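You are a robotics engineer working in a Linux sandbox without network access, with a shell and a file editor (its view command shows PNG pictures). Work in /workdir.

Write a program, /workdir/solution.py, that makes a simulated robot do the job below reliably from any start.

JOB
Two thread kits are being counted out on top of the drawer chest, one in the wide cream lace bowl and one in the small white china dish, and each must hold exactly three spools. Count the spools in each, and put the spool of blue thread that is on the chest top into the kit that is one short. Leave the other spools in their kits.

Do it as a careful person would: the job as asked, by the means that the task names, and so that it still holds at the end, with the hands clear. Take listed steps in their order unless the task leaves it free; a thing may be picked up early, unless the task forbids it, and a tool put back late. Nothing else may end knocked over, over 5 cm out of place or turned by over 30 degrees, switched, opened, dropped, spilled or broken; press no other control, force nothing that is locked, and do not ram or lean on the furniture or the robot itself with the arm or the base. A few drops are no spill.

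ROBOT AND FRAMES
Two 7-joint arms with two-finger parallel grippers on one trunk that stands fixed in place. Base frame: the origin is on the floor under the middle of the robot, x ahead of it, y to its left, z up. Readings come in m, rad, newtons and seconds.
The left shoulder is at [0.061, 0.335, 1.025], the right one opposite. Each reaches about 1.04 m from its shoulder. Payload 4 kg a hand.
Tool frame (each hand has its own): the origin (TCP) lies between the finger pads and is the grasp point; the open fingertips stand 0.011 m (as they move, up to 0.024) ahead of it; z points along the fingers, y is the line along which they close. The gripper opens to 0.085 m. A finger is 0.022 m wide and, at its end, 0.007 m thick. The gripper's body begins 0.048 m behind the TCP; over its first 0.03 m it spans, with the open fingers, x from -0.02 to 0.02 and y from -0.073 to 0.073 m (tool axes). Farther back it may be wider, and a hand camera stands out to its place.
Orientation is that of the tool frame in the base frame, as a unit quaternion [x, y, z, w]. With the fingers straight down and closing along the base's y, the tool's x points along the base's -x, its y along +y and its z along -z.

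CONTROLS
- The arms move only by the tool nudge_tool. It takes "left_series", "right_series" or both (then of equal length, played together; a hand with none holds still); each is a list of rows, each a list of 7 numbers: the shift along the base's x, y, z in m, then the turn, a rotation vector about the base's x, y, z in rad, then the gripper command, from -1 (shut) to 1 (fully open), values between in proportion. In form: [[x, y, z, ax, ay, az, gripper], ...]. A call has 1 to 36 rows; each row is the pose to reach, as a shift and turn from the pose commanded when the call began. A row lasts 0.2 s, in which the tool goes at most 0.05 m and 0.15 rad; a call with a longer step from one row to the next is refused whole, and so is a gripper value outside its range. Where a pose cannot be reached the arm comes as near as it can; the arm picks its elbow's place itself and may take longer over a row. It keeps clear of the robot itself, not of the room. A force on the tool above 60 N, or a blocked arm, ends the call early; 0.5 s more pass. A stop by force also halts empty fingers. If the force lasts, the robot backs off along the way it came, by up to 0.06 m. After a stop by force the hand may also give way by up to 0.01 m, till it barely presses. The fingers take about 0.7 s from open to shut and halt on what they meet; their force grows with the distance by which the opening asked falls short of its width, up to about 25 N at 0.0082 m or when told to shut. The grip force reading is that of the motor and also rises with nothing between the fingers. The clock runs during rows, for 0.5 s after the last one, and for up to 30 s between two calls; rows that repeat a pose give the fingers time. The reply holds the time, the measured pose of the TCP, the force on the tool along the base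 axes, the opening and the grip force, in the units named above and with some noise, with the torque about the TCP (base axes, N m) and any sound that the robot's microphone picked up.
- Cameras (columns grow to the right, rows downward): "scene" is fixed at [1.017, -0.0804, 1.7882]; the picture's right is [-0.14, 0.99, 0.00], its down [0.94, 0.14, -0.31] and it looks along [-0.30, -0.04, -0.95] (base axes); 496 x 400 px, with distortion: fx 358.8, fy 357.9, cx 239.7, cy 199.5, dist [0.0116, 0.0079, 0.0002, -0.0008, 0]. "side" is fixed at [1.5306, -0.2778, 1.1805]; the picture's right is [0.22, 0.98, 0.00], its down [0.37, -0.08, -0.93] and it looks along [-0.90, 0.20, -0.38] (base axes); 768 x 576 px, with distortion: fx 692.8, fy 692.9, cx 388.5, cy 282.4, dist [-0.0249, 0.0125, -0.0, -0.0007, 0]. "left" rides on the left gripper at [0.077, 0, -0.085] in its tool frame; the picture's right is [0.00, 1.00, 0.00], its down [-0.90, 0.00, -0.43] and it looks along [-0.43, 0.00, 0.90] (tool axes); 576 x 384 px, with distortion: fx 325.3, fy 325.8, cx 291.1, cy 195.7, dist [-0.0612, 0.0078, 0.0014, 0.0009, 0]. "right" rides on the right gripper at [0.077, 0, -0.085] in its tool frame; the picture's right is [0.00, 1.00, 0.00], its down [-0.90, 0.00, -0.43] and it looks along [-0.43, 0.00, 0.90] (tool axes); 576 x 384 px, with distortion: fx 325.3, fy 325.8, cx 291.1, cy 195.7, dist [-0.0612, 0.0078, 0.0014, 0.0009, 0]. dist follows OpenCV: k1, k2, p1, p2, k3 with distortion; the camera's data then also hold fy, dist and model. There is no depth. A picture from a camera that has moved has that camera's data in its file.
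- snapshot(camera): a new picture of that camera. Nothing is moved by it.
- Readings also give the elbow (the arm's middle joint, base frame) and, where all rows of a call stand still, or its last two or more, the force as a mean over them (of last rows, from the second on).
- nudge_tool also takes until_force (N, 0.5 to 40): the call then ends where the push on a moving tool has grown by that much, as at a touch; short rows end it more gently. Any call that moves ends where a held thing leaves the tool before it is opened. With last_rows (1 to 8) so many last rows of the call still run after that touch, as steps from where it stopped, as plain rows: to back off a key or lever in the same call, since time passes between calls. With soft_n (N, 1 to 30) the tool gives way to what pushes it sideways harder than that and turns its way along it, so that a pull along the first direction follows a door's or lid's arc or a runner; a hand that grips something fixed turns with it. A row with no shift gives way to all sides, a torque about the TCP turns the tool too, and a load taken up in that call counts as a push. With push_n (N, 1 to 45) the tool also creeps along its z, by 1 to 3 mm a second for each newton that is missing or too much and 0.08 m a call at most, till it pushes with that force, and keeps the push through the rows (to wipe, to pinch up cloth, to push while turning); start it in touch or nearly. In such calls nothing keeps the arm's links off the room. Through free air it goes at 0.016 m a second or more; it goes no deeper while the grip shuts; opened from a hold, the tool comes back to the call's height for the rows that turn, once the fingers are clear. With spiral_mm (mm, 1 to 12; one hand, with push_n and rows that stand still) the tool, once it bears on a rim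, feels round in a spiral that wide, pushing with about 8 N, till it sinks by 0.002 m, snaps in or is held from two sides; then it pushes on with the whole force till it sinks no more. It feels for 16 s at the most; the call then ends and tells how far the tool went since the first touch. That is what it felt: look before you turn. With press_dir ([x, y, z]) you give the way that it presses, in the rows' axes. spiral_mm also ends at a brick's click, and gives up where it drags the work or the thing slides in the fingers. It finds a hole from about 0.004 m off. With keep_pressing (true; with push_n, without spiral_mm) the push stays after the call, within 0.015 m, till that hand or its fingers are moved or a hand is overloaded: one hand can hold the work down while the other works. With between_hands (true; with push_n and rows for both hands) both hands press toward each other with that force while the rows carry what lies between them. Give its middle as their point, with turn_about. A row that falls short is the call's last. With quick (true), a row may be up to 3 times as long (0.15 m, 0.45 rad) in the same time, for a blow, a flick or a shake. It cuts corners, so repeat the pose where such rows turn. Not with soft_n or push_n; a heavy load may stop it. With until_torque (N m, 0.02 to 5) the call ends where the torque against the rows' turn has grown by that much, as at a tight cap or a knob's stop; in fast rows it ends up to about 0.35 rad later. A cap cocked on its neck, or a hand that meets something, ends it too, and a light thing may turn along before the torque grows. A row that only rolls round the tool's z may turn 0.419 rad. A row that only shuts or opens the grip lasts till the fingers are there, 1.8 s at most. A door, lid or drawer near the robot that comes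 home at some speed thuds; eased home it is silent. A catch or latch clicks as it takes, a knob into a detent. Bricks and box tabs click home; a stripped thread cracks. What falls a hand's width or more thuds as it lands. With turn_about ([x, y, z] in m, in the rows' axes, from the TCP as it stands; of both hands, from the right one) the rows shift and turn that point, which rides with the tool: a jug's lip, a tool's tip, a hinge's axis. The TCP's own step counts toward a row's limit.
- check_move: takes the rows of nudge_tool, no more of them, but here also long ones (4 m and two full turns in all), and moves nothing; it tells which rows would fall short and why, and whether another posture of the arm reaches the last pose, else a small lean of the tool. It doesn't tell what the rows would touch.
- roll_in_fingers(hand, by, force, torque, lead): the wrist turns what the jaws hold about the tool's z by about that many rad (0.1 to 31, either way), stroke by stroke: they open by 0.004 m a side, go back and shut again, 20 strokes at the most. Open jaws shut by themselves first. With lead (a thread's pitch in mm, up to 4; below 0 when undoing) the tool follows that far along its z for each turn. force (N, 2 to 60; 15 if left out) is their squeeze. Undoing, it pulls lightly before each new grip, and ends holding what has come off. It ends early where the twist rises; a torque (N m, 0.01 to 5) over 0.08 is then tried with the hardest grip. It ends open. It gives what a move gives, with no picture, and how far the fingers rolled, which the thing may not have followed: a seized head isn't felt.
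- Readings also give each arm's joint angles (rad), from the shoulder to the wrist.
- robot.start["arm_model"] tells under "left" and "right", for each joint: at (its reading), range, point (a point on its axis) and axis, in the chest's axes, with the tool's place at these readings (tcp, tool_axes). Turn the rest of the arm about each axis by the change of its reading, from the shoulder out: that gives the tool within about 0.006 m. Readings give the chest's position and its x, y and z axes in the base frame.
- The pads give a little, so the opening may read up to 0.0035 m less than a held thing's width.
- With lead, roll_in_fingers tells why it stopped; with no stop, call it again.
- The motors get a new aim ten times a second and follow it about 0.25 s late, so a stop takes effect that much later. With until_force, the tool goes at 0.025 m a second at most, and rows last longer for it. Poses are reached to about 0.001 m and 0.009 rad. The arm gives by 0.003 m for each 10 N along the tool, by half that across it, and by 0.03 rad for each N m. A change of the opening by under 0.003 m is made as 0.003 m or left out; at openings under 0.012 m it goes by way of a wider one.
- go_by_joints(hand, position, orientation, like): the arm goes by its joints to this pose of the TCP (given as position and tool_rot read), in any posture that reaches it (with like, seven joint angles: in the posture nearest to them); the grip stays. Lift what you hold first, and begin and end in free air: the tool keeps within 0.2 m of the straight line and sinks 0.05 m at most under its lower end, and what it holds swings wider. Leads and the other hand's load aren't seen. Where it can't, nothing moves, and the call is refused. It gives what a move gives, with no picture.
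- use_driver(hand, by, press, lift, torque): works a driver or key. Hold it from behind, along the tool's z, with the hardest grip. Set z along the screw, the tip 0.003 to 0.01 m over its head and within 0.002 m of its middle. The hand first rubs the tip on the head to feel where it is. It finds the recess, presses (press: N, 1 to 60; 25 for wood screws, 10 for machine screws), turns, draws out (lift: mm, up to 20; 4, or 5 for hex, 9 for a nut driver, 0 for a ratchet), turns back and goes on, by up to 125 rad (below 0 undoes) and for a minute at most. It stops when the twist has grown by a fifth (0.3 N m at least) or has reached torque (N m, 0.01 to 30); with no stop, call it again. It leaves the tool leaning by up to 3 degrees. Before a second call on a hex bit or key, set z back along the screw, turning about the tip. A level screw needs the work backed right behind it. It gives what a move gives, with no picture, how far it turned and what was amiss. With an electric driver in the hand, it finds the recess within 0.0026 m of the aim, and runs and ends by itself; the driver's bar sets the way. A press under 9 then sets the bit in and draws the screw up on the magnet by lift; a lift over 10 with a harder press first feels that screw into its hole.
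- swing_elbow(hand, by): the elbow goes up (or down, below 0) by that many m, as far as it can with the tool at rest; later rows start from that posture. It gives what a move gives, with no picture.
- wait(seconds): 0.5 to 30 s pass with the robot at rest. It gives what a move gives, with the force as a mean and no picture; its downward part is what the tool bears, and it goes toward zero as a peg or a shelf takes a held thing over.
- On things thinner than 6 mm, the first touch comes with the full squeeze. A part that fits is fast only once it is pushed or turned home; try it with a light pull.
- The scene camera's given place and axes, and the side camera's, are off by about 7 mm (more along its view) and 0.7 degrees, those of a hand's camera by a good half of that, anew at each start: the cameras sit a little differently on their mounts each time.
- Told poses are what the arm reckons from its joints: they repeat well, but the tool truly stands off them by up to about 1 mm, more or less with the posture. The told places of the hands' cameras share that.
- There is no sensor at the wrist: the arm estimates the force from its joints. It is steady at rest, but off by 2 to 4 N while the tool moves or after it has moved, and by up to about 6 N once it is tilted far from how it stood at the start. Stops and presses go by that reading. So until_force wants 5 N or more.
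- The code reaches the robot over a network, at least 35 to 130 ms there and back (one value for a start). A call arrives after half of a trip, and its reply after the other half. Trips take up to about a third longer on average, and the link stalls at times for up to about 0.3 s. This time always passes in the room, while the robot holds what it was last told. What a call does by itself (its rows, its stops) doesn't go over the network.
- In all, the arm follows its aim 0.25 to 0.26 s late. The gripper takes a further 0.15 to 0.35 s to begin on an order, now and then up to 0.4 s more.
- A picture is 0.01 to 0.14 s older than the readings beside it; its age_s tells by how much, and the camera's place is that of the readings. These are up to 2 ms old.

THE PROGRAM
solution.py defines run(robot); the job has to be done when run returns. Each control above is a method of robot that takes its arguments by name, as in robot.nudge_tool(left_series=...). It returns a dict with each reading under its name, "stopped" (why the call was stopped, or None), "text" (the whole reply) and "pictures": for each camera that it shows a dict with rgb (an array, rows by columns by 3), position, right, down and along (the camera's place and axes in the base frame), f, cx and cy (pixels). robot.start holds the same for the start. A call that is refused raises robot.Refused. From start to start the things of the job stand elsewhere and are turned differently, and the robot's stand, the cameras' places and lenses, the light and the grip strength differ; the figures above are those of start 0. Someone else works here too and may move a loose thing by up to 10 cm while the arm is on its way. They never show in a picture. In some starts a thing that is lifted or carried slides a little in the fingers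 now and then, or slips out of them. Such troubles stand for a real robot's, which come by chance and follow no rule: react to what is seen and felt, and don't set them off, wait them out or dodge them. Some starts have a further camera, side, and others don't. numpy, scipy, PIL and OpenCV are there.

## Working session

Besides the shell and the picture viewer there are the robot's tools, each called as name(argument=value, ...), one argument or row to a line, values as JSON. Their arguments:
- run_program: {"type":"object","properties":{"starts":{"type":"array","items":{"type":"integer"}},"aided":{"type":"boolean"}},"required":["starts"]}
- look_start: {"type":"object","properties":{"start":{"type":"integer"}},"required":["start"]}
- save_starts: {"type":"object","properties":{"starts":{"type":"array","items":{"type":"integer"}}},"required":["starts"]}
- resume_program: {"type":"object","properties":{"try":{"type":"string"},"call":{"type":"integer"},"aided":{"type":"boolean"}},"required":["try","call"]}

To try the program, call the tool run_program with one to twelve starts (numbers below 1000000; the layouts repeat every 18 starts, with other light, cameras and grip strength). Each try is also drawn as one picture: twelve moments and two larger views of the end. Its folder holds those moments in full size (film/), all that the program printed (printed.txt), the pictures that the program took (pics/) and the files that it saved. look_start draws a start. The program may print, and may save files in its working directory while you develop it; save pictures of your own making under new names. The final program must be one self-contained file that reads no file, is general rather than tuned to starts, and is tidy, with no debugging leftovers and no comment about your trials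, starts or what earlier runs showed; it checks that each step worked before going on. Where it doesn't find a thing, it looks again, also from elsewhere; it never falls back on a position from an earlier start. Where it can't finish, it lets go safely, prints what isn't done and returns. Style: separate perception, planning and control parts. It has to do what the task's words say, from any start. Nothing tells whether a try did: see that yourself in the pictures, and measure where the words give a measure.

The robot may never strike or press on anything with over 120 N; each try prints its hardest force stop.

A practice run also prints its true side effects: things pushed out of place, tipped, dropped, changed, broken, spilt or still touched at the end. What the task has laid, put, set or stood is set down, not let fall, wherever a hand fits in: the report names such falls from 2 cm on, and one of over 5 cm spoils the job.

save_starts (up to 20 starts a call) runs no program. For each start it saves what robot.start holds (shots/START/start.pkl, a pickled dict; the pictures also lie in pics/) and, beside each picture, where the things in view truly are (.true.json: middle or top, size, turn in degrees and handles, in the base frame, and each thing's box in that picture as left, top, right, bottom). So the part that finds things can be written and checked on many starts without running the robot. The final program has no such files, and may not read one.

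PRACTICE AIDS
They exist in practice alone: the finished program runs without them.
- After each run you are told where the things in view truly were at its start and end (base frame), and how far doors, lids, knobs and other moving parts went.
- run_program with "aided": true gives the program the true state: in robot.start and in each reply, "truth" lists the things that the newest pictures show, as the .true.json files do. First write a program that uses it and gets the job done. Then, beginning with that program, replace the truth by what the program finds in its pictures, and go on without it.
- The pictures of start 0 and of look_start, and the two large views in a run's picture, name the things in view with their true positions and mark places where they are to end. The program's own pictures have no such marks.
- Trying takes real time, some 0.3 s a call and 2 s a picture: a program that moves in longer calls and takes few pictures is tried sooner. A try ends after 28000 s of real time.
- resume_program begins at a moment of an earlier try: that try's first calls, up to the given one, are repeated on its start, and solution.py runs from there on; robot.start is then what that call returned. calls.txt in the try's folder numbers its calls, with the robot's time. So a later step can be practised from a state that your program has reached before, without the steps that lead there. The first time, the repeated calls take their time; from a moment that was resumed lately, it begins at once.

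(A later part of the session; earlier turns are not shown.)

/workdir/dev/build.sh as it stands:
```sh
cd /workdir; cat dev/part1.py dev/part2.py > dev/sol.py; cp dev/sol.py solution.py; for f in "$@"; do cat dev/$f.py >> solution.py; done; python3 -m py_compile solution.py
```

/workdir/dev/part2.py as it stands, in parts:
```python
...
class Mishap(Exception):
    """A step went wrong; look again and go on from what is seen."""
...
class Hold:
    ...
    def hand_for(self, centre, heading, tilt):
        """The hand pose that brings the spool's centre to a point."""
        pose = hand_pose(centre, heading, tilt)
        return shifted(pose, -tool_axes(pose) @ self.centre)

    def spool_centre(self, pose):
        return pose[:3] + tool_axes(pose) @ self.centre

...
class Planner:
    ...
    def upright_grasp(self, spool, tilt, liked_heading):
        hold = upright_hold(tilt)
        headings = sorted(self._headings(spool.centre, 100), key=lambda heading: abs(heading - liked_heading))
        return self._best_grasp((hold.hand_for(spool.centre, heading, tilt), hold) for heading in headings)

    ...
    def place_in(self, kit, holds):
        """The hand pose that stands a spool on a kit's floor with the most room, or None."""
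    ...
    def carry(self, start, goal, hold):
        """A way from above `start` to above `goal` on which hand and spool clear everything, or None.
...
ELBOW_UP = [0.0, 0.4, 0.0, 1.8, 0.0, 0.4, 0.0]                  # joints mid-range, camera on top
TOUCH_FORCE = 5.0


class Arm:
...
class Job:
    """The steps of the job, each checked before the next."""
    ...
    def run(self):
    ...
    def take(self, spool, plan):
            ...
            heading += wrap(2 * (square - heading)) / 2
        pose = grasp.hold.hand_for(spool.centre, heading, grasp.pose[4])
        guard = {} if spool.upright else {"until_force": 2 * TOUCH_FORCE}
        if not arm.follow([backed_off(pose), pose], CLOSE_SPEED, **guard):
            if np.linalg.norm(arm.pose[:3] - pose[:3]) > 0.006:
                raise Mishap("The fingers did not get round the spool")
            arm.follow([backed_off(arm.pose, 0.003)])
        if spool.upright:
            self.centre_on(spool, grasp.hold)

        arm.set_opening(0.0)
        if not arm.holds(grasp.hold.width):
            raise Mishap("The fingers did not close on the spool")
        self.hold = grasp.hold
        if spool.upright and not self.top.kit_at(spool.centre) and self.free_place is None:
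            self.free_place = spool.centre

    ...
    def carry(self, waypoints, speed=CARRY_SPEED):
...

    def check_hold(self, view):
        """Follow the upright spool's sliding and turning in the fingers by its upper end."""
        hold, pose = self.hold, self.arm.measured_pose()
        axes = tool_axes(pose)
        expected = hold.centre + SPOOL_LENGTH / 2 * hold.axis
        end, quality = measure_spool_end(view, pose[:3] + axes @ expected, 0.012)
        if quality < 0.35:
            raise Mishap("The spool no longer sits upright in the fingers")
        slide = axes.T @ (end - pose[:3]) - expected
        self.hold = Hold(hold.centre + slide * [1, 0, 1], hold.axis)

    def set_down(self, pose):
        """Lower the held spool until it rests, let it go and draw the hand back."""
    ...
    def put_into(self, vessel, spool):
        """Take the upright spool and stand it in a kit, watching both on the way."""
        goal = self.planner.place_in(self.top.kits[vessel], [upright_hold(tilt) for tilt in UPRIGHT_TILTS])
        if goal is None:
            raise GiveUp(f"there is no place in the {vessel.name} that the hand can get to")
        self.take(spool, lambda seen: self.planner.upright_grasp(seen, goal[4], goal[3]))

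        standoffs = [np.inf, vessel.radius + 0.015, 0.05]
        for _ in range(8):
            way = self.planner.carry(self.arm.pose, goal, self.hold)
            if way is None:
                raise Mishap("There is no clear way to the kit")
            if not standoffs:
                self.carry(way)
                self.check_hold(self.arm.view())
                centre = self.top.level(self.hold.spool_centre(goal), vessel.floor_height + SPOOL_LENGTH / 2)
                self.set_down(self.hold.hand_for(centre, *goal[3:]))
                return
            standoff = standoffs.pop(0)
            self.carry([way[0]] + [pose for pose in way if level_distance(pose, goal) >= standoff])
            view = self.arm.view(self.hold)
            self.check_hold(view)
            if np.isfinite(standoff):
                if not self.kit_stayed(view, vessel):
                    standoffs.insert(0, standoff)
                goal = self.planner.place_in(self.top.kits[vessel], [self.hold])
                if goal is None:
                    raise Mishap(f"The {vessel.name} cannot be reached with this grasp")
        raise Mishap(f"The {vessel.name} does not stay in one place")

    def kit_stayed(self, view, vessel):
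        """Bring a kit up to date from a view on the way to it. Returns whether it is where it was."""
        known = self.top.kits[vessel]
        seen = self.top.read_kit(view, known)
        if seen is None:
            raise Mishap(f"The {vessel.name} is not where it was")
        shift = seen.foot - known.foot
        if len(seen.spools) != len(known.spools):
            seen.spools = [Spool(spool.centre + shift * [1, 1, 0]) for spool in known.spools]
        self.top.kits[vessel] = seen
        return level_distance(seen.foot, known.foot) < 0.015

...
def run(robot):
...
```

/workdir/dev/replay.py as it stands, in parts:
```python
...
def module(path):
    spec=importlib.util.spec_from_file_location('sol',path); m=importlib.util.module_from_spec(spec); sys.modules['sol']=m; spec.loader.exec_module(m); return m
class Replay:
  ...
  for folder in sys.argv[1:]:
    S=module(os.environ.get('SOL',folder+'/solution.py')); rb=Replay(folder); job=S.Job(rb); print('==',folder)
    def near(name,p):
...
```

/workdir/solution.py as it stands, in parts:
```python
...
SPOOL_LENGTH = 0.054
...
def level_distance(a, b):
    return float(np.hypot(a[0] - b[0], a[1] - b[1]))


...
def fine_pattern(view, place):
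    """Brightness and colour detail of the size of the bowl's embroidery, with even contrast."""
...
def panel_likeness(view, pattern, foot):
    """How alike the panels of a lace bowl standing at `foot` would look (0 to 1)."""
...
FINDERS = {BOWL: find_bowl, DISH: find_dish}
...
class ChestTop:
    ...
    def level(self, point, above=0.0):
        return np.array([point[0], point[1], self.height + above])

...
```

```bash
cd /workdir && python3 - <<'EOF'
p='dev/part2.py'; s=open(p).read()
def rep(a,b):
    global s
    assert s.count(a)==1,(s.count(a),a)
    s=s.replace(a,b)
a=s.index('        standoffs = [np.inf'); b=s.index('    def kit_stayed(self')
s=s[:a]+'''        self.carry(self.way_to(self.hold.hand_for(self.last_seen, *goal[3:])))
        self.check_hold(self.arm.view())
        for standoff in KIT_STOPS:
            goal = self.approach(vessel, goal, standoff)
        self.carry(self.way_to(goal))
        self.check_hold(self.arm.view())
        centre = self.top.level(self.hold.spool_centre(goal), vessel.floor_height + SPOOL_LENGTH / 2)
        self.set_down(self.hold.hand_for(centre, *goal[3:]))

    def way_to(self, goal):
        way = self.planner.carry(self.arm.pose, goal, self.hold)
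        if way is None:
            raise Mishap("There is no clear way for the spool")
        return way

    def approach(self, vessel, goal, standoff):
        """Carry the spool to some distance from its place in a kit. Returns that place as seen from there."""
        for _ in range(3):
            way = self.way_to(goal)
            self.carry(way[:1] + [pose for pose in way if level_distance(pose, goal) >= standoff])
            view = self.arm.view(self.hold)
            self.check_hold(view)
            stayed = self.kit_stayed(view, vessel)
            goal = self.planner.place_in(self.top.kits[vessel], [self.hold])
            if goal is None:
                raise Mishap(f"The {vessel.name} cannot be reached with this grasp")
            if stayed:
                return goal
        raise Mishap(f"The {vessel.name} does not stay in one place")

'''+s[b:]
rep("upright_grasp(seen, goal[4], goal[3]))\n\n","upright_grasp(seen, goal[4], goal[3]))\n")
rep("TOUCH_FORCE = 5.0\n","TOUCH_FORCE = 5.0\nKIT_STOPS = (0.15, 0.06)                                        # distances at which the kit is seen anew\n")
open(p,'w').write(s)
EOF
sh dev/build.sh harness
cat > dev/margins.py <<'EOF'
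import sys,glob,inspect; sys.path.insert(0,'dev')
from replay import *
import io, contextlib, collections
M=collections.defaultdict(list)
for f in sys.argv[1:]:
    S=module(f+'/solution.py'); rb=Replay(f)
    om=S.measure_spool_end
    def ms(*a):
        r=om(*a); names=[x.function for x in inspect.stack(0)]
        k=next((n for n in('check_hold','centre_on') if n in names),None)
        if k: M[k].append((round(r[1],2),f[-10:],rb.i))
        return r
    S.measure_spool_end=ms
    of=S.find_bowl
    def fb(view,middle,half):
        r=of(view,middle,half); names=[x for x in inspect.stack(0)]
        k='bowl '+str(next((x.frame.f_locals.get('standoff') for x in names if x.function=='approach'),''))
        M[k].append((0 if r is None else round(S.panel_likeness(view,S.fine_pattern(view,middle),r),2),f[-10:],rb.i)); return r
    S.FINDERS[S.BOWL]=fb
    with contextlib.redirect_stdout(io.StringIO()):
        try: S.Job(rb).run()
        except Exception as e: M['exc'].append((0,f[-10:],repr(e)))
for k,v in M.items(): print(k,len(v),'median',np.median([x[0] for x in v]),sorted(v)[:4])
EOF
python3 dev/margins.py runs/008* runs/010*
```

```text
bowl  104 median 0.545 [(0, '08_start11', 20), (0, '10_start33', 18), (0, '10_start34', 18), (0.21, '08_start10', 20)]
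centre_on 22 median 0.645 [(0.43, '10_start32', 12), (0.47, '10_start34', 12), (0.5, '08_start10', 12), (0.51, '10_start33', 12)]
check_hold 85 median 0.81 [(0.57, '08_start13', 16), (0.58, '08_start18', 20), (0.58, '10_start32', 16), (0.59, '08_start10', 16)]
```

run_program(
  starts=[100,101,102,103,104,105,106,107,108,109,110,111],
)

```text
start 100: the program ran to its end; ended at 67 s after 34 calls; force stops 0; side effects: none; picture: runs/011_start100/film.png
truly, at the start (base frame, m): thread spool middle [0.646, -0.208, 0.787], turned -38.0 degrees; lace bowl middle [0.934, -0.184, 0.778], turned -33.0 degrees; large lace snowflake middle [0.515, -0.063, 0.763], turned -33.0 degrees; wrought easel middle [0.737, 0.108, 0.887], turned -17.0 degrees; tumbler ruler middle [0.73, 0.095, 0.859], turned -17.0 degrees; small lace snowflake middle [0.616, -0.098, 0.763], turned -40.0 degrees; quilted placemat middle [0.709, 0.041, 0.761], its own corners [[0.458, -0.002, 0.762], [0.825, -0.169, 0.762], [0.966, 0.093, 0.762], [0.59, 0.251, 0.762]], 100% lying open; christmas stocking middle [0.75, -0.184, 0.762], its own corners [[0.596, -0.013, 0.763], [0.776, -0.378, 0.762], [0.838, -0.015, 0.763], [0.685, 0.012, 0.764]], 100% lying open; thread spool middle [0.796, -0.364, 0.796], turned -44.0 degrees; thread spool middle [0.806, -0.332, 0.796], turned -45.0 degrees; bead dish middle [0.81, -0.35, 0.779], turned -45.0 degrees; thread spool middle [0.829, -0.355, 0.795], turned -45.0 degrees
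truly, at the end (base frame, m): thread spool middle [0.916, -0.202, 0.789], turned -46.0 degrees; lace bowl middle [0.934, -0.184, 0.778], turned -33.0 degrees; thread spool middle [0.796, -0.364, 0.796], turned -44.0 degrees; thread spool middle [0.806, -0.332, 0.796], turned -45.0 degrees; small lace snowflake middle [0.616, -0.098, 0.763], turned -40.0 degrees; bead dish middle [0.81, -0.35, 0.779], turned -45.0 degrees; thread spool middle [0.829, -0.355, 0.795], turned -45.0 degrees; christmas stocking middle [0.75, -0.184, 0.762], its own corners [[0.596, -0.013, 0.763], [0.776, -0.378, 0.762], [0.838, -0.015, 0.763], [0.685, 0.012, 0.764]], 100% lying open; large lace snowflake middle [0.515, -0.063, 0.763], turned -33.0 degrees
truly, parts that move: top chest drawer slides from 0 (shut) to 344 (open) mm: 0 at the start, 0 to 0 on the way, 0 at the end; second chest drawer slides from 0 (shut) to 344 (open) mm: 0 at the start, 0 to 0 on the way, 0 at the end; third chest drawer slides from 0 (shut) to 344 (open) mm: 0 at the start, 0 to 0 on the way, 0 at the end
Counted 2 in the lace bowl, 3 in the china dish.
Done: the blue spool stands in the lace bowl, and each kit holds 3 spools.

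start 101: the program ran to its end; ended at 68 s after 36 calls; force stops 0; side effects: none; picture: runs/011_start101/film.png
truly, at the start (base frame, m): thread spool middle [0.612, -0.073, 0.787], turned 137.0 degrees; lace bowl middle [0.899, -0.078, 0.778], turned -33.0 degrees; tumbler ruler middle [0.695, 0.201, 0.859], turned -17.0 degrees; wrought easel middle [0.702, 0.214, 0.887], turned -17.0 degrees; large lace snowflake middle [0.48, 0.043, 0.763], turned -33.0 degrees; small lace snowflake middle [0.58, 0.008, 0.763], turned -40.0 degrees; quilted placemat middle [0.674, 0.147, 0.761], its own corners [[0.422, 0.104, 0.762], [0.79, -0.063, 0.762], [0.931, 0.199, 0.762], [0.554, 0.357, 0.762]], 100% lying open; christmas stocking middle [0.715, -0.078, 0.762], its own corners [[0.561, 0.093, 0.763], [0.74, -0.272, 0.762], [0.803, 0.091, 0.763], [0.649, 0.118, 0.764]], 100% lying open; thread spool middle [0.761, -0.258, 0.796], turned -44.0 degrees; top chest drawer middle [0.663, -0.001, 0.684], slid to 0.0 (shut 0.0, open 0.344); thread spool middle [0.77, -0.226, 0.796], turned -43.0 degrees; bead dish middle [0.774, -0.244, 0.779], turned -45.0 degrees; thread spool middle [0.793, -0.248, 0.795], turned -45.0 degrees
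truly, at the end (base frame, m): thread spool middle [0.879, -0.09, 0.789], turned 143.0 degrees; lace bowl middle [0.899, -0.078, 0.778], turned -33.0 degrees; thread spool middle [0.761, -0.258, 0.796], turned -44.0 degrees; thread spool middle [0.77, -0.226, 0.796], turned -43.0 degrees; thread spool middle [0.793, -0.248, 0.795], turned -45.0 degrees; bead dish middle [0.774, -0.244, 0.779], turned -45.0 degrees; wrought easel middle [0.702, 0.214, 0.887], turned -17.0 degrees; christmas stocking middle [0.715, -0.078, 0.762], its own corners [[0.561, 0.093, 0.763], [0.74, -0.272, 0.762], [0.803, 0.091, 0.763], [0.649, 0.118, 0.764]], 100% lying open; tumbler ruler middle [0.695, 0.201, 0.859], turned -17.0 degrees
truly, parts that move: top chest drawer slides from 0 (shut) to 344 (open) mm: 0 at the start, 0 to 0 on the way, 0 at the end; second chest drawer slides from 0 (shut) to 344 (open) mm: 0 at the start, 0 to 0 on the way, 0 at the end; third chest drawer slides from 0 (shut) to 344 (open) mm: 0 at the start, 0 to 0 on the way, 0 at the end
Counted 2 in the lace bowl, 3 in the china dish.
Done: the blue spool stands in the lace bowl, and each kit holds 3 spools.

start 102: the program ran to its end; ended at 66 s after 33 calls; force stops 0; side effects: none; picture: runs/011_start102/film.png
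truly, at the start (base frame, m): thread spool middle [0.611, -0.082, 0.787], turned -32.0 degrees; lace bowl middle [0.899, -0.078, 0.778], turned -33.0 degrees; large lace snowflake middle [0.48, 0.043, 0.763], turned -33.0 degrees; tumbler ruler middle [0.695, 0.201, 0.859], turned -17.0 degrees; wrought easel middle [0.702, 0.214, 0.887], turned -17.0 degrees; thread spool middle [0.761, -0.258, 0.796], turned -44.0 degrees; thread spool middle [0.771, -0.226, 0.796], turned -44.0 degrees; small lace snowflake middle [0.58, 0.008, 0.763], turned -40.0 degrees; bead dish middle [0.774, -0.244, 0.779], turned -45.0 degrees; thread spool middle [0.793, -0.249, 0.795], turned -45.0 degrees; christmas stocking middle [0.715, -0.078, 0.762], its own corners [[0.561, 0.093, 0.763], [0.74, -0.272, 0.762], [0.803, 0.091, 0.763], [0.649, 0.118, 0.764]], 100% lying open; quilted placemat middle [0.674, 0.147, 0.761], its own corners [[0.422, 0.104, 0.762], [0.79, -0.063, 0.762], [0.931, 0.199, 0.762], [0.554, 0.357, 0.762]], 100% lying open
truly, at the end (base frame, m): thread spool middle [0.886, -0.095, 0.789], turned -37.0 degrees; lace bowl middle [0.899, -0.078, 0.778], turned -33.0 degrees; thread spool middle [0.761, -0.258, 0.796], turned -44.0 degrees; thread spool middle [0.771, -0.226, 0.796], turned -44.0 degrees; thread spool middle [0.793, -0.249, 0.795], turned -45.0 degrees; bead dish middle [0.774, -0.244, 0.779], turned -45.0 degrees; wrought easel middle [0.702, 0.214, 0.887], turned -17.0 degrees; christmas stocking middle [0.715, -0.078, 0.762], its own corners [[0.561, 0.093, 0.763], [0.74, -0.272, 0.762], [0.803, 0.091, 0.763], [0.649, 0.118, 0.764]], 100% lying open; tumbler ruler middle [0.695, 0.201, 0.859], turned -17.0 degrees
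truly, parts that move: top chest drawer slides from 0 (shut) to 344 (open) mm: 0 at the start, 0 to 0 on the way, 0 at the end; second chest drawer slides from 0 (shut) to 344 (open) mm: 0 at the start, 0 to 0 on the way, 0 at the end; third chest drawer slides from 0 (shut) to 344 (open) mm: 0 at the start, 0 to 0 on the way, 0 at the end
Counted 2 in the lace bowl, 3 in the china dish.
Done: the blue spool stands in the lace bowl, and each kit holds 3 spools.

start 103: the program ran to its end; ended at 66 s after 33 calls; force stops 0; side effects: none; picture: runs/011_start103/film.png
truly, at the start (base frame, m): thread spool middle [0.622, -0.082, 0.787], turned 137.0 degrees; lace bowl middle [0.97, -0.078, 0.778], turned -33.0 degrees; large lace snowflake middle [0.551, 0.043, 0.763], turned -33.0 degrees; tumbler ruler middle [0.765, 0.201, 0.859], turned -17.0 degrees; wrought easel middle [0.773, 0.214, 0.887], turned -17.0 degrees; small lace snowflake middle [0.651, 0.008, 0.763], turned -40.0 degrees
truly, at the end (base frame, m): thread spool middle [0.95, -0.09, 0.789], turned 133.0 degrees; lace bowl middle [0.97, -0.078, 0.778], turned -33.0 degrees; thread spool middle [0.831, -0.257, 0.796], turned -44.0 degrees; thread spool middle [0.841, -0.226, 0.796], turned -46.0 degrees; bead dish middle [0.845, -0.244, 0.779], turned -45.0 degrees; thread spool middle [0.864, -0.248, 0.795], turned -45.0 degrees
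truly, parts that move: top chest drawer slides from 0 (shut) to 344 (open) mm: 0 at the start, 0 to 0 on the way, 0 at the end; second chest drawer slides from 0 (shut) to 344 (open) mm: 0 at the start, 0 to 0 on the way, 0 at the end; third chest drawer slides from 0 (shut) to 344 (open) mm: 0 at the start, 0 to 0 on the way, 0 at the end
Counted 2 in the lace bowl, 3 in the china dish.
Done: the blue spool stands in the lace bowl, and each kit holds 3 spools.

start 104: the program ran to its end; ended at 69 s after 34 calls; force stops 0; side effects: none; picture: runs/011_start104/film.png
truly, at the start (base frame, m): thread spool middle [0.6, -0.12, 0.787], turned 45.0 degrees; lace bowl middle [0.934, -0.113, 0.778], turned -33.0 degrees; large lace snowflake middle [0.515, 0.008, 0.763], turned -33.0 degrees; tumbler ruler middle [0.73, 0.166, 0.859], turned -17.0 degrees; wrought easel middle [0.737, 0.178, 0.887], turned -17.0 degrees; small lace snowflake middle [0.615, -0.027, 0.763], turned -40.0 degrees; thread spool middle [0.796, -0.293, 0.796], turned -44.0 degrees; quilted placemat middle [0.709, 0.112, 0.761], its own corners [[0.458, 0.069, 0.762], [0.825, -0.099, 0.762], [0.966, 0.164, 0.762], [0.59, 0.322, 0.762]], 100% lying open; thread spool middle [0.806, -0.261, 0.796], turned -46.0 degrees; christmas stocking middle [0.751, -0.113, 0.762], its own corners [[0.596, 0.058, 0.763], [0.776, -0.307, 0.761], [0.838, 0.055, 0.763], [0.685, 0.082, 0.764]], 100% lying open; bead dish middle [0.81, -0.279, 0.779], turned -45.0 degrees; thread spool middle [0.828, -0.284, 0.795], turned -45.0 degrees
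truly, at the end (base frame, m): thread spool middle [0.919, -0.129, 0.789], turned 42.0 degrees; lace bowl middle [0.934, -0.113, 0.778], turned -33.0 degrees; thread spool middle [0.796, -0.293, 0.796], turned -44.0 degrees; thread spool middle [0.806, -0.261, 0.796], turned -46.0 degrees; bead dish middle [0.81, -0.279, 0.779], turned -45.0 degrees; thread spool middle [0.828, -0.284, 0.795], turned -45.0 degrees; christmas stocking middle [0.751, -0.113, 0.762], its own corners [[0.596, 0.058, 0.763], [0.776, -0.307, 0.761], [0.838, 0.055, 0.763], [0.685, 0.082, 0.764]], 100% lying open; small lace snowflake middle [0.615, -0.027, 0.763], turned -40.0 degrees
truly, parts that move: top chest drawer slides from 0 (shut) to 344 (open) mm: 0 at the start, 0 to 0 on the way, 0 at the end; second chest drawer slides from 0 (shut) to 344 (open) mm: 0 at the start, 0 to 0 on the way, 0 at the end; third chest drawer slides from 0 (shut) to 344 (open) mm: 0 at the start, 0 to 0 on the way, 0 at the end
Counted 2 in the lace bowl, 3 in the china dish.
Done: the blue spool stands in the lace bowl, and each kit holds 3 spools.

start 105: the program ran to its end; ended at 68 s after 34 calls; force stops 0; side effects: none; picture: runs/011_start105/film.png
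truly, at the start (base frame, m): thread spool middle [0.534, -0.066, 0.787], turned 82.0 degrees; lace bowl middle [0.899, -0.078, 0.778], turned -33.0 degrees; wrought easel middle [0.702, 0.214, 0.887], turned -17.0 degrees; tumbler ruler middle [0.695, 0.201, 0.859], turned -17.0 degrees; large lace snowflake middle [0.48, 0.043, 0.763], turned -33.0 degrees; quilted placemat middle [0.674, 0.147, 0.761], its own corners [[0.422, 0.104, 0.762], [0.79, -0.063, 0.762], [0.931, 0.199, 0.762], [0.554, 0.357, 0.762]], 100% lying open; small lace snowflake middle [0.58, 0.008, 0.763], turned -40.0 degrees; thread spool middle [0.761, -0.258, 0.796], turned -44.0 degrees; thread spool middle [0.77, -0.226, 0.796], turned -46.0 degrees; bead dish middle [0.774, -0.244, 0.779], turned -45.0 degrees; thread spool middle [0.793, -0.248, 0.795], turned -45.0 degrees; christmas stocking middle [0.715, -0.078, 0.762], its own corners [[0.561, 0.093, 0.763], [0.74, -0.272, 0.762], [0.803, 0.091, 0.763], [0.649, 0.118, 0.764]], 100% lying open; top chest drawer middle [0.663, -0.001, 0.684], slid to 0.0 (shut 0.0, open 0.344)
truly, at the end (base frame, m): thread spool middle [0.879, -0.091, 0.789], turned 64.0 degrees; lace bowl middle [0.899, -0.078, 0.778], turned -33.0 degrees; thread spool middle [0.761, -0.258, 0.796], turned -44.0 degrees; thread spool middle [0.77, -0.226, 0.796], turned -46.0 degrees; thread spool middle [0.793, -0.248, 0.795], turned -45.0 degrees; bead dish middle [0.774, -0.244, 0.779], turned -45.0 degrees; wrought easel middle [0.702, 0.214, 0.887], turned -17.0 degrees; christmas stocking middle [0.715, -0.078, 0.762], its own corners [[0.561, 0.093, 0.763], [0.74, -0.272, 0.762], [0.803, 0.091, 0.763], [0.649, 0.118, 0.764]], 100% lying open;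 tumbler ruler middle [0.695, 0.201, 0.859], turned -17.0 degrees
truly, parts that move: top chest drawer slides from 0 (shut) to 344 (open) mm: 0 at the start, 0 to 0 on the way, 0 at the end; second chest drawer slides from 0 (shut) to 344 (open) mm: 0 at the start, 0 to 0 on the way, 0 at the end; third chest drawer slides from 0 (shut) to 344 (open) mm: 0 at the start, 0 to 0 on the way, 0 at the end
Counted 2 in the lace bowl, 3 in the china dish.
Done: the blue spool stands in the lace bowl, and each kit holds 3 spools.

start 106: the program ran to its end; ended at 67 s after 34 calls; force stops 0; side effects: none; picture: runs/011_start106/film.png
truly, at the start (base frame, m): thread spool middle [0.484, -0.104, 0.787], turned 27.0 degrees; lace bowl middle [0.864, -0.113, 0.778], turned -33.0 degrees; tumbler ruler middle [0.659, 0.166, 0.859], turned -17.0 degrees; wrought easel middle [0.667, 0.178, 0.887], turned -17.0 degrees; large lace snowflake middle [0.445, 0.008, 0.763], turned -33.0 degrees; thread spool middle [0.725, -0.293, 0.796], turned -44.0 degrees; small lace snowflake middle [0.545, -0.027, 0.763], turned -40.0 degrees; thread spool middle [0.735, -0.261, 0.796], turned -46.0 degrees; bead dish middle [0.739, -0.279, 0.779], turned -45.0 degrees; thread spool middle [0.758, -0.284, 0.795], turned -45.0 degrees; quilted placemat middle [0.638, 0.112, 0.761], its own corners [[0.387, 0.069, 0.762], [0.755, -0.099, 0.762], [0.895, 0.164, 0.762], [0.519, 0.322, 0.762]], 100% lying open; christmas stocking middle [0.68, -0.114, 0.762], its own corners [[0.526, 0.058, 0.763], [0.705, -0.307, 0.762], [0.767, 0.055, 0.763], [0.614, 0.082, 0.764]], 100% lying open
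truly, at the end (base frame, m): thread spool middle [0.851, -0.131, 0.789], turned 3.0 degrees; lace bowl middle [0.864, -0.113, 0.778], turned -33.0 degrees; thread spool middle [0.725, -0.293, 0.796], turned -44.0 degrees; thread spool middle [0.735, -0.261, 0.796], turned -46.0 degrees; thread spool middle [0.758, -0.284, 0.795], turned -45.0 degrees; bead dish middle [0.739, -0.279, 0.779], turned -45.0 degrees; christmas stocking middle [0.68, -0.114, 0.762], its own corners [[0.526, 0.058, 0.763], [0.705, -0.307, 0.762], [0.767, 0.055, 0.763], [0.614, 0.082, 0.764]], 100% lying open; wrought easel middle [0.667, 0.178, 0.887], turned -17.0 degrees; small lace snowflake middle [0.545, -0.027, 0.763], turned -40.0 degrees; tumbler ruler middle [0.659, 0.166, 0.859], turned -17.0 degrees
truly, parts that move: top chest drawer slides from 0 (shut) to 344 (open) mm: 0 at the start, 0 to 0 on the way, 0 at the end; second chest drawer slides from 0 (shut) to 344 (open) mm: 0 at the start, 0 to 0 on the way, 0 at the end; third chest drawer slides from 0 (shut) to 344 (open) mm: 0 at the start, 0 to 0 on the way, 0 at the end
Counted 2 in the lace bowl, 3 in the china dish.
Done: the blue spool stands in the lace bowl, and each kit holds 3 spools.

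start 107: the program ran to its end; ended at 67 s after 33 calls; force stops 0; side effects: none; picture: runs/011_start107/film.png
truly, at the start (base frame, m): thread spool middle [0.553, -0.086, 0.787], turned 59.0 degrees; lace bowl middle [0.899, -0.078, 0.778], turned -33.0 degrees; large lace snowflake middle [0.48, 0.043, 0.763], turned -33.0 degrees; tumbler ruler middle [0.695, 0.201, 0.859], turned -17.0 degrees; wrought easel middle [0.702, 0.214, 0.887], turned -17.0 degrees; small lace snowflake middle [0.58, 0.008, 0.763], turned -40.0 degrees; quilted placemat middle [0.674, 0.147, 0.761], its own corners [[0.422, 0.104, 0.762], [0.79, -0.063, 0.762], [0.931, 0.199, 0.762], [0.554, 0.357, 0.762]], 100% lying open; thread spool middle [0.761, -0.258, 0.796], turned -44.0 degrees; thread spool middle [0.77, -0.226, 0.796], turned -46.0 degrees; bead dish middle [0.774, -0.244, 0.779], turned -45.0 degrees; thread spool middle [0.793, -0.248, 0.795], turned -45.0 degrees; christmas stocking middle [0.715, -0.078, 0.762], its own corners [[0.561, 0.093, 0.763], [0.74, -0.272, 0.762], [0.803, 0.091, 0.763], [0.649, 0.118, 0.764]], 100% lying open
truly, at the end (base frame, m): thread spool middle [0.883, -0.092, 0.789], turned 48.0 degrees; lace bowl middle [0.899, -0.078, 0.778], turned -33.0 degrees; thread spool middle [0.761, -0.258, 0.796], turned -44.0 degrees; thread spool middle [0.77, -0.226, 0.796], turned -46.0 degrees; thread spool middle [0.793, -0.248, 0.795], turned -45.0 degrees; bead dish middle [0.774, -0.244, 0.779], turned -45.0 degrees; wrought easel middle [0.702, 0.214, 0.887], turned -17.0 degrees; christmas stocking middle [0.715, -0.078, 0.762], its own corners [[0.561, 0.093, 0.763], [0.74, -0.272, 0.762], [0.803,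 0.091, 0.763], [0.649, 0.118, 0.764]], 100% lying open; tumbler ruler middle [0.695, 0.201, 0.859], turned -17.0 degrees
truly, parts that move: top chest drawer slides from 0 (shut) to 344 (open) mm: 0 at the start, 0 to 0 on the way, 0 at the end; second chest drawer slides from 0 (shut) to 344 (open) mm: 0 at the start, 0 to 0 on the way, 0 at the end; third chest drawer slides from 0 (shut) to 344 (open) mm: 0 at the start, 0 to 0 on the way, 0 at the end
Counted 2 in the lace bowl, 3 in the china dish.
Done: the blue spool stands in the lace bowl, and each kit holds 3 spools.

start 108: the program ran to its end; ended at 68 s after 34 calls; force stops 0; side effects: none; picture: runs/011_start108/film.png
truly, at the start (base frame, m): thread spool middle [0.646, -0.104, 0.787], turned 122.0 degrees; lace bowl middle [0.934, -0.042, 0.778], turned -33.0 degrees; large lace snowflake middle [0.515, 0.078, 0.763], turned -33.0 degrees; tumbler ruler middle [0.73, 0.237, 0.859], turned -17.0 degrees; wrought easel middle [0.737, 0.249, 0.887], turned -17.0 degrees; small lace snowflake middle [0.615, 0.044, 0.763], turned -40.0 degrees; quilted placemat middle [0.709, 0.182, 0.761], its own corners [[0.457, 0.14, 0.762], [0.825, -0.028, 0.762], [0.966, 0.235, 0.762], [0.59, 0.392, 0.762]], 100% lying open; top chest drawer middle [0.698, 0.034, 0.684], slid to 0.0 (shut 0.0, open 0.344); christmas stocking middle [0.75, -0.043, 0.762], its own corners [[0.596, 0.128, 0.763], [0.776, -0.237, 0.762], [0.838, 0.126, 0.763], [0.685, 0.153, 0.764]], 100% lying open; thread spool middle [0.796, -0.222, 0.796], turned -44.0 degrees; thread spool middle [0.806, -0.191, 0.796], turned -45.0 degrees; bead dish middle [0.81, -0.208, 0.779], turned -45.0 degrees; thread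 spool middle [0.829, -0.213, 0.795], turned -45.0 degrees
truly, at the end (base frame, m): thread spool middle [0.919, -0.06, 0.789], turned 118.0 degrees; lace bowl middle [0.934, -0.042, 0.778], turned -33.0 degrees; thread spool middle [0.796, -0.222, 0.796], turned -44.0 degrees; thread spool middle [0.806, -0.191, 0.796], turned -45.0 degrees; thread spool middle [0.829, -0.213, 0.795], turned -45.0 degrees; bead dish middle [0.81, -0.208, 0.779], turned -45.0 degrees; wrought easel middle [0.737, 0.249, 0.887], turned -17.0 degrees
truly, parts that move: top chest drawer slides from 0 (shut) to 344 (open) mm: 0 at the start, 0 to 0 on the way, 0 at the end; second chest drawer slides from 0 (shut) to 344 (open) mm: 0 at the start, 0 to 0 on the way, 0 at the end; third chest drawer slides from 0 (shut) to 344 (open) mm: 0 at the start, 0 to 0 on the way, 0 at the end
Counted 2 in the lace bowl, 3 in the china dish.
Done: the blue spool stands in the lace bowl, and each kit holds 3 spools.

start 109: the program ran to its end; ended at 221 s after 114 calls; force stops 0; side effects: none; picture: runs/011_start109/film.png
truly, at the start (base frame, m): thread spool middle [0.561, -0.09, 0.787], turned -160.0 degrees; lace bowl middle [0.899, -0.078, 0.778], turned -33.0 degrees; large lace snowflake middle [0.48, 0.043, 0.763], turned -33.0 degrees; thread spool middle [0.761, -0.258, 0.796], turned -44.0 degrees; tumbler ruler middle [0.695, 0.201, 0.859], turned -17.0 degrees; wrought easel middle [0.702, 0.214, 0.887], turned -17.0 degrees; thread spool middle [0.77, -0.226, 0.796], turned -46.0 degrees; small lace snowflake middle [0.58, 0.008, 0.763], turned -40.0 degrees; bead dish middle [0.774, -0.244, 0.779], turned -45.0 degrees; thread spool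 middle [0.793, -0.248, 0.795], turned -45.0 degrees; quilted placemat middle [0.674, 0.147, 0.761], its own corners [[0.422, 0.104, 0.762], [0.79, -0.063, 0.762], [0.931, 0.199, 0.762], [0.554, 0.357, 0.762]], 100% lying open; christmas stocking middle [0.715, -0.078, 0.762], its own corners [[0.561, 0.093, 0.763], [0.74, -0.272, 0.762], [0.803, 0.091, 0.763], [0.649, 0.118, 0.764]], 100% lying open
truly, at the end (base frame, m): thread spool middle [0.561, -0.09, 0.787], turned -160.0 degrees; lace bowl middle [0.899, -0.078, 0.778], turned -33.0 degrees; thread spool middle [0.761, -0.258, 0.796], turned -44.0 degrees; thread spool middle [0.77, -0.226, 0.796], turned -46.0 degrees; thread spool middle [0.793, -0.248, 0.795], turned -45.0 degrees; bead dish middle [0.774, -0.244, 0.779], turned -45.0 degrees; wrought easel middle [0.702, 0.214, 0.887], turned -17.0 degrees; christmas stocking middle [0.715, -0.078, 0.762], its own corners [[0.561, 0.093, 0.763], [0.74, -0.272, 0.762], [0.803, 0.091, 0.763], [0.649, 0.118, 0.764]], 100% lying open; tumbler ruler middle [0.695, 0.201, 0.859], turned -17.0 degrees
truly, parts that move: top chest drawer slides from 0 (shut) to 344 (open) mm: 0 at the start, 0 to 0 on the way, 0 at the end; second chest drawer slides from 0 (shut) to 344 (open) mm: 0 at the start, 0 to 0 on the way, 0 at the end; third chest drawer slides from 0 (shut) to 344 (open) mm: 0 at the start, 0 to 0 on the way, 0 at the end
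Counted 2 in the lace bowl, 3 in the china dish.
The blue spool is not between the fingers; looking again.
The blue spool is not between the fingers; looking again.
The blue spool is not between the fingers; looking again.
The blue spool is not between the fingers; looking again.
The blue spool is not between the fingers; looking again.
The blue spool is not between the fingers; looking again.
The blue spool is not between the fingers; looking again.
The blue spool is not between the fingers; looking again.
The blue spool is not between the fingers; looking again.
The blue spool is not between the fingers; looking again.
Not done: the blue spool is not standing in the lace bowl.

start 110: the program ran to its end; ended at 67 s after 34 calls; force stops 0; side effects: none; picture: runs/011_start110/film.png
truly, at the start (base frame, m): thread spool middle [0.653, -0.049, 0.787], turned -124.0 degrees; lace bowl middle [0.934, -0.042, 0.778], turned -33.0 degrees; large lace snowflake middle [0.515, 0.078, 0.763], turned -33.0 degrees; tumbler ruler middle [0.73, 0.237, 0.859], turned -17.0 degrees; wrought easel middle [0.737, 0.249, 0.887], turned -17.0 degrees; small lace snowflake middle [0.615, 0.044, 0.763], turned -40.0 degrees; quilted placemat middle [0.709, 0.182, 0.761], its own corners [[0.457, 0.14, 0.762], [0.825, -0.028, 0.762], [0.966, 0.235, 0.762], [0.59, 0.392, 0.762]], 100% lying open; thread spool middle [0.796, -0.222, 0.796], turned -44.0 degrees; thread spool middle [0.806, -0.191, 0.796], turned -46.0 degrees; christmas stocking middle [0.75, -0.043, 0.762], its own corners [[0.596, 0.128, 0.763], [0.776, -0.237, 0.762], [0.838, 0.126, 0.763], [0.685, 0.153, 0.764]], 100% lying open; bead dish middle [0.81, -0.208, 0.779], turned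 -45.0 degrees; thread spool middle [0.828, -0.213, 0.795], turned -45.0 degrees; top chest drawer middle [0.698, 0.034, 0.684], slid to 0.0 (shut 0.0, open 0.344)
truly, at the end (base frame, m): thread spool middle [0.917, -0.059, 0.789], turned -127.0 degrees; lace bowl middle [0.934, -0.042, 0.778], turned -33.0 degrees; thread spool middle [0.796, -0.222, 0.796], turned -44.0 degrees; thread spool middle [0.806, -0.191, 0.796], turned -46.0 degrees; thread spool middle [0.828, -0.213, 0.795], turned -45.0 degrees; bead dish middle [0.81, -0.208, 0.779], turned -45.0 degrees; wrought easel middle [0.737, 0.249, 0.887], turned -17.0 degrees
truly, parts that move: top chest drawer slides from 0 (shut) to 344 (open) mm: 0 at the start, 0 to 0 on the way, 0 at the end; second chest drawer slides from 0 (shut) to 344 (open) mm: 0 at the start, 0 to 0 on the way, 0 at the end; third chest drawer slides from 0 (shut) to 344 (open) mm: 0 at the start, 0 to 0 on the way, 0 at the end
Counted 2 in the lace bowl, 3 in the china dish.
Done: the blue spool stands in the lace bowl, and each kit holds 3 spools.

start 111: the program ran to its end; ended at 70 s after 34 calls; force stops 0; side effects: none; picture: runs/011_start111/film.png
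truly, at the start (base frame, m): thread spool middle [0.513, -0.068, 0.787], turned -25.0 degrees; lace bowl middle [0.899, -0.078, 0.778], turned -33.0 degrees; large lace snowflake middle [0.48, 0.043, 0.763], turned -33.0 degrees; tumbler ruler middle [0.695, 0.201, 0.859], turned -17.0 degrees; wrought easel middle [0.702, 0.214, 0.887], turned -17.0 degrees; small lace snowflake middle [0.58, 0.008, 0.763], turned -40.0 degrees; thread spool middle [0.761, -0.258, 0.796], turned -44.0 degrees; thread spool middle [0.77, -0.226, 0.796], turned -46.0 degrees; bead dish middle [0.774, -0.244, 0.779], turned -45.0 degrees; thread spool middle [0.793, -0.248, 0.795], turned -45.0 degrees; quilted placemat middle [0.674, 0.147, 0.761], its own corners [[0.422, 0.104, 0.762], [0.79, -0.063, 0.762], [0.931, 0.199, 0.762], [0.554, 0.357, 0.762]], 100% lying open; christmas stocking middle [0.715, -0.078, 0.762], its own corners [[0.561, 0.093, 0.763], [0.74, -0.272, 0.762], [0.803, 0.091, 0.763], [0.649, 0.118, 0.764]], 100% lying open
truly, at the end (base frame, m): thread spool middle [0.881, -0.094, 0.789], turned -44.0 degrees; lace bowl middle [0.899, -0.078, 0.778], turned -33.0 degrees; thread spool middle [0.761, -0.258, 0.796], turned -44.0 degrees; thread spool middle [0.77, -0.226, 0.796], turned -46.0 degrees; thread spool middle [0.793, -0.248, 0.795], turned -45.0 degrees; bead dish middle [0.774, -0.244, 0.779], turned -45.0 degrees; wrought easel middle [0.702, 0.214, 0.887], turned -17.0 degrees; christmas stocking middle [0.715, -0.078, 0.762], its own corners [[0.561, 0.093, 0.763], [0.74, -0.272, 0.762], [0.803, 0.091, 0.763], [0.649, 0.118, 0.764]], 100% lying open; tumbler ruler middle [0.695, 0.201, 0.859], turned -17.0 degrees
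truly, parts that move: top chest drawer slides from 0 (shut) to 344 (open) mm: 0 at the start, 0 to 0 on the way, 0 at the end; second chest drawer slides from 0 (shut) to 344 (open) mm: 0 at the start, 0 to 0 on the way, 0 at the end; third chest drawer slides from 0 (shut) to 344 (open) mm: 0 at the start, 0 to 0 on the way, 0 at the end
Counted 2 in the lace bowl, 3 in the china dish.
Done: the blue spool stands in the lace bowl, and each kit holds 3 spools.
```

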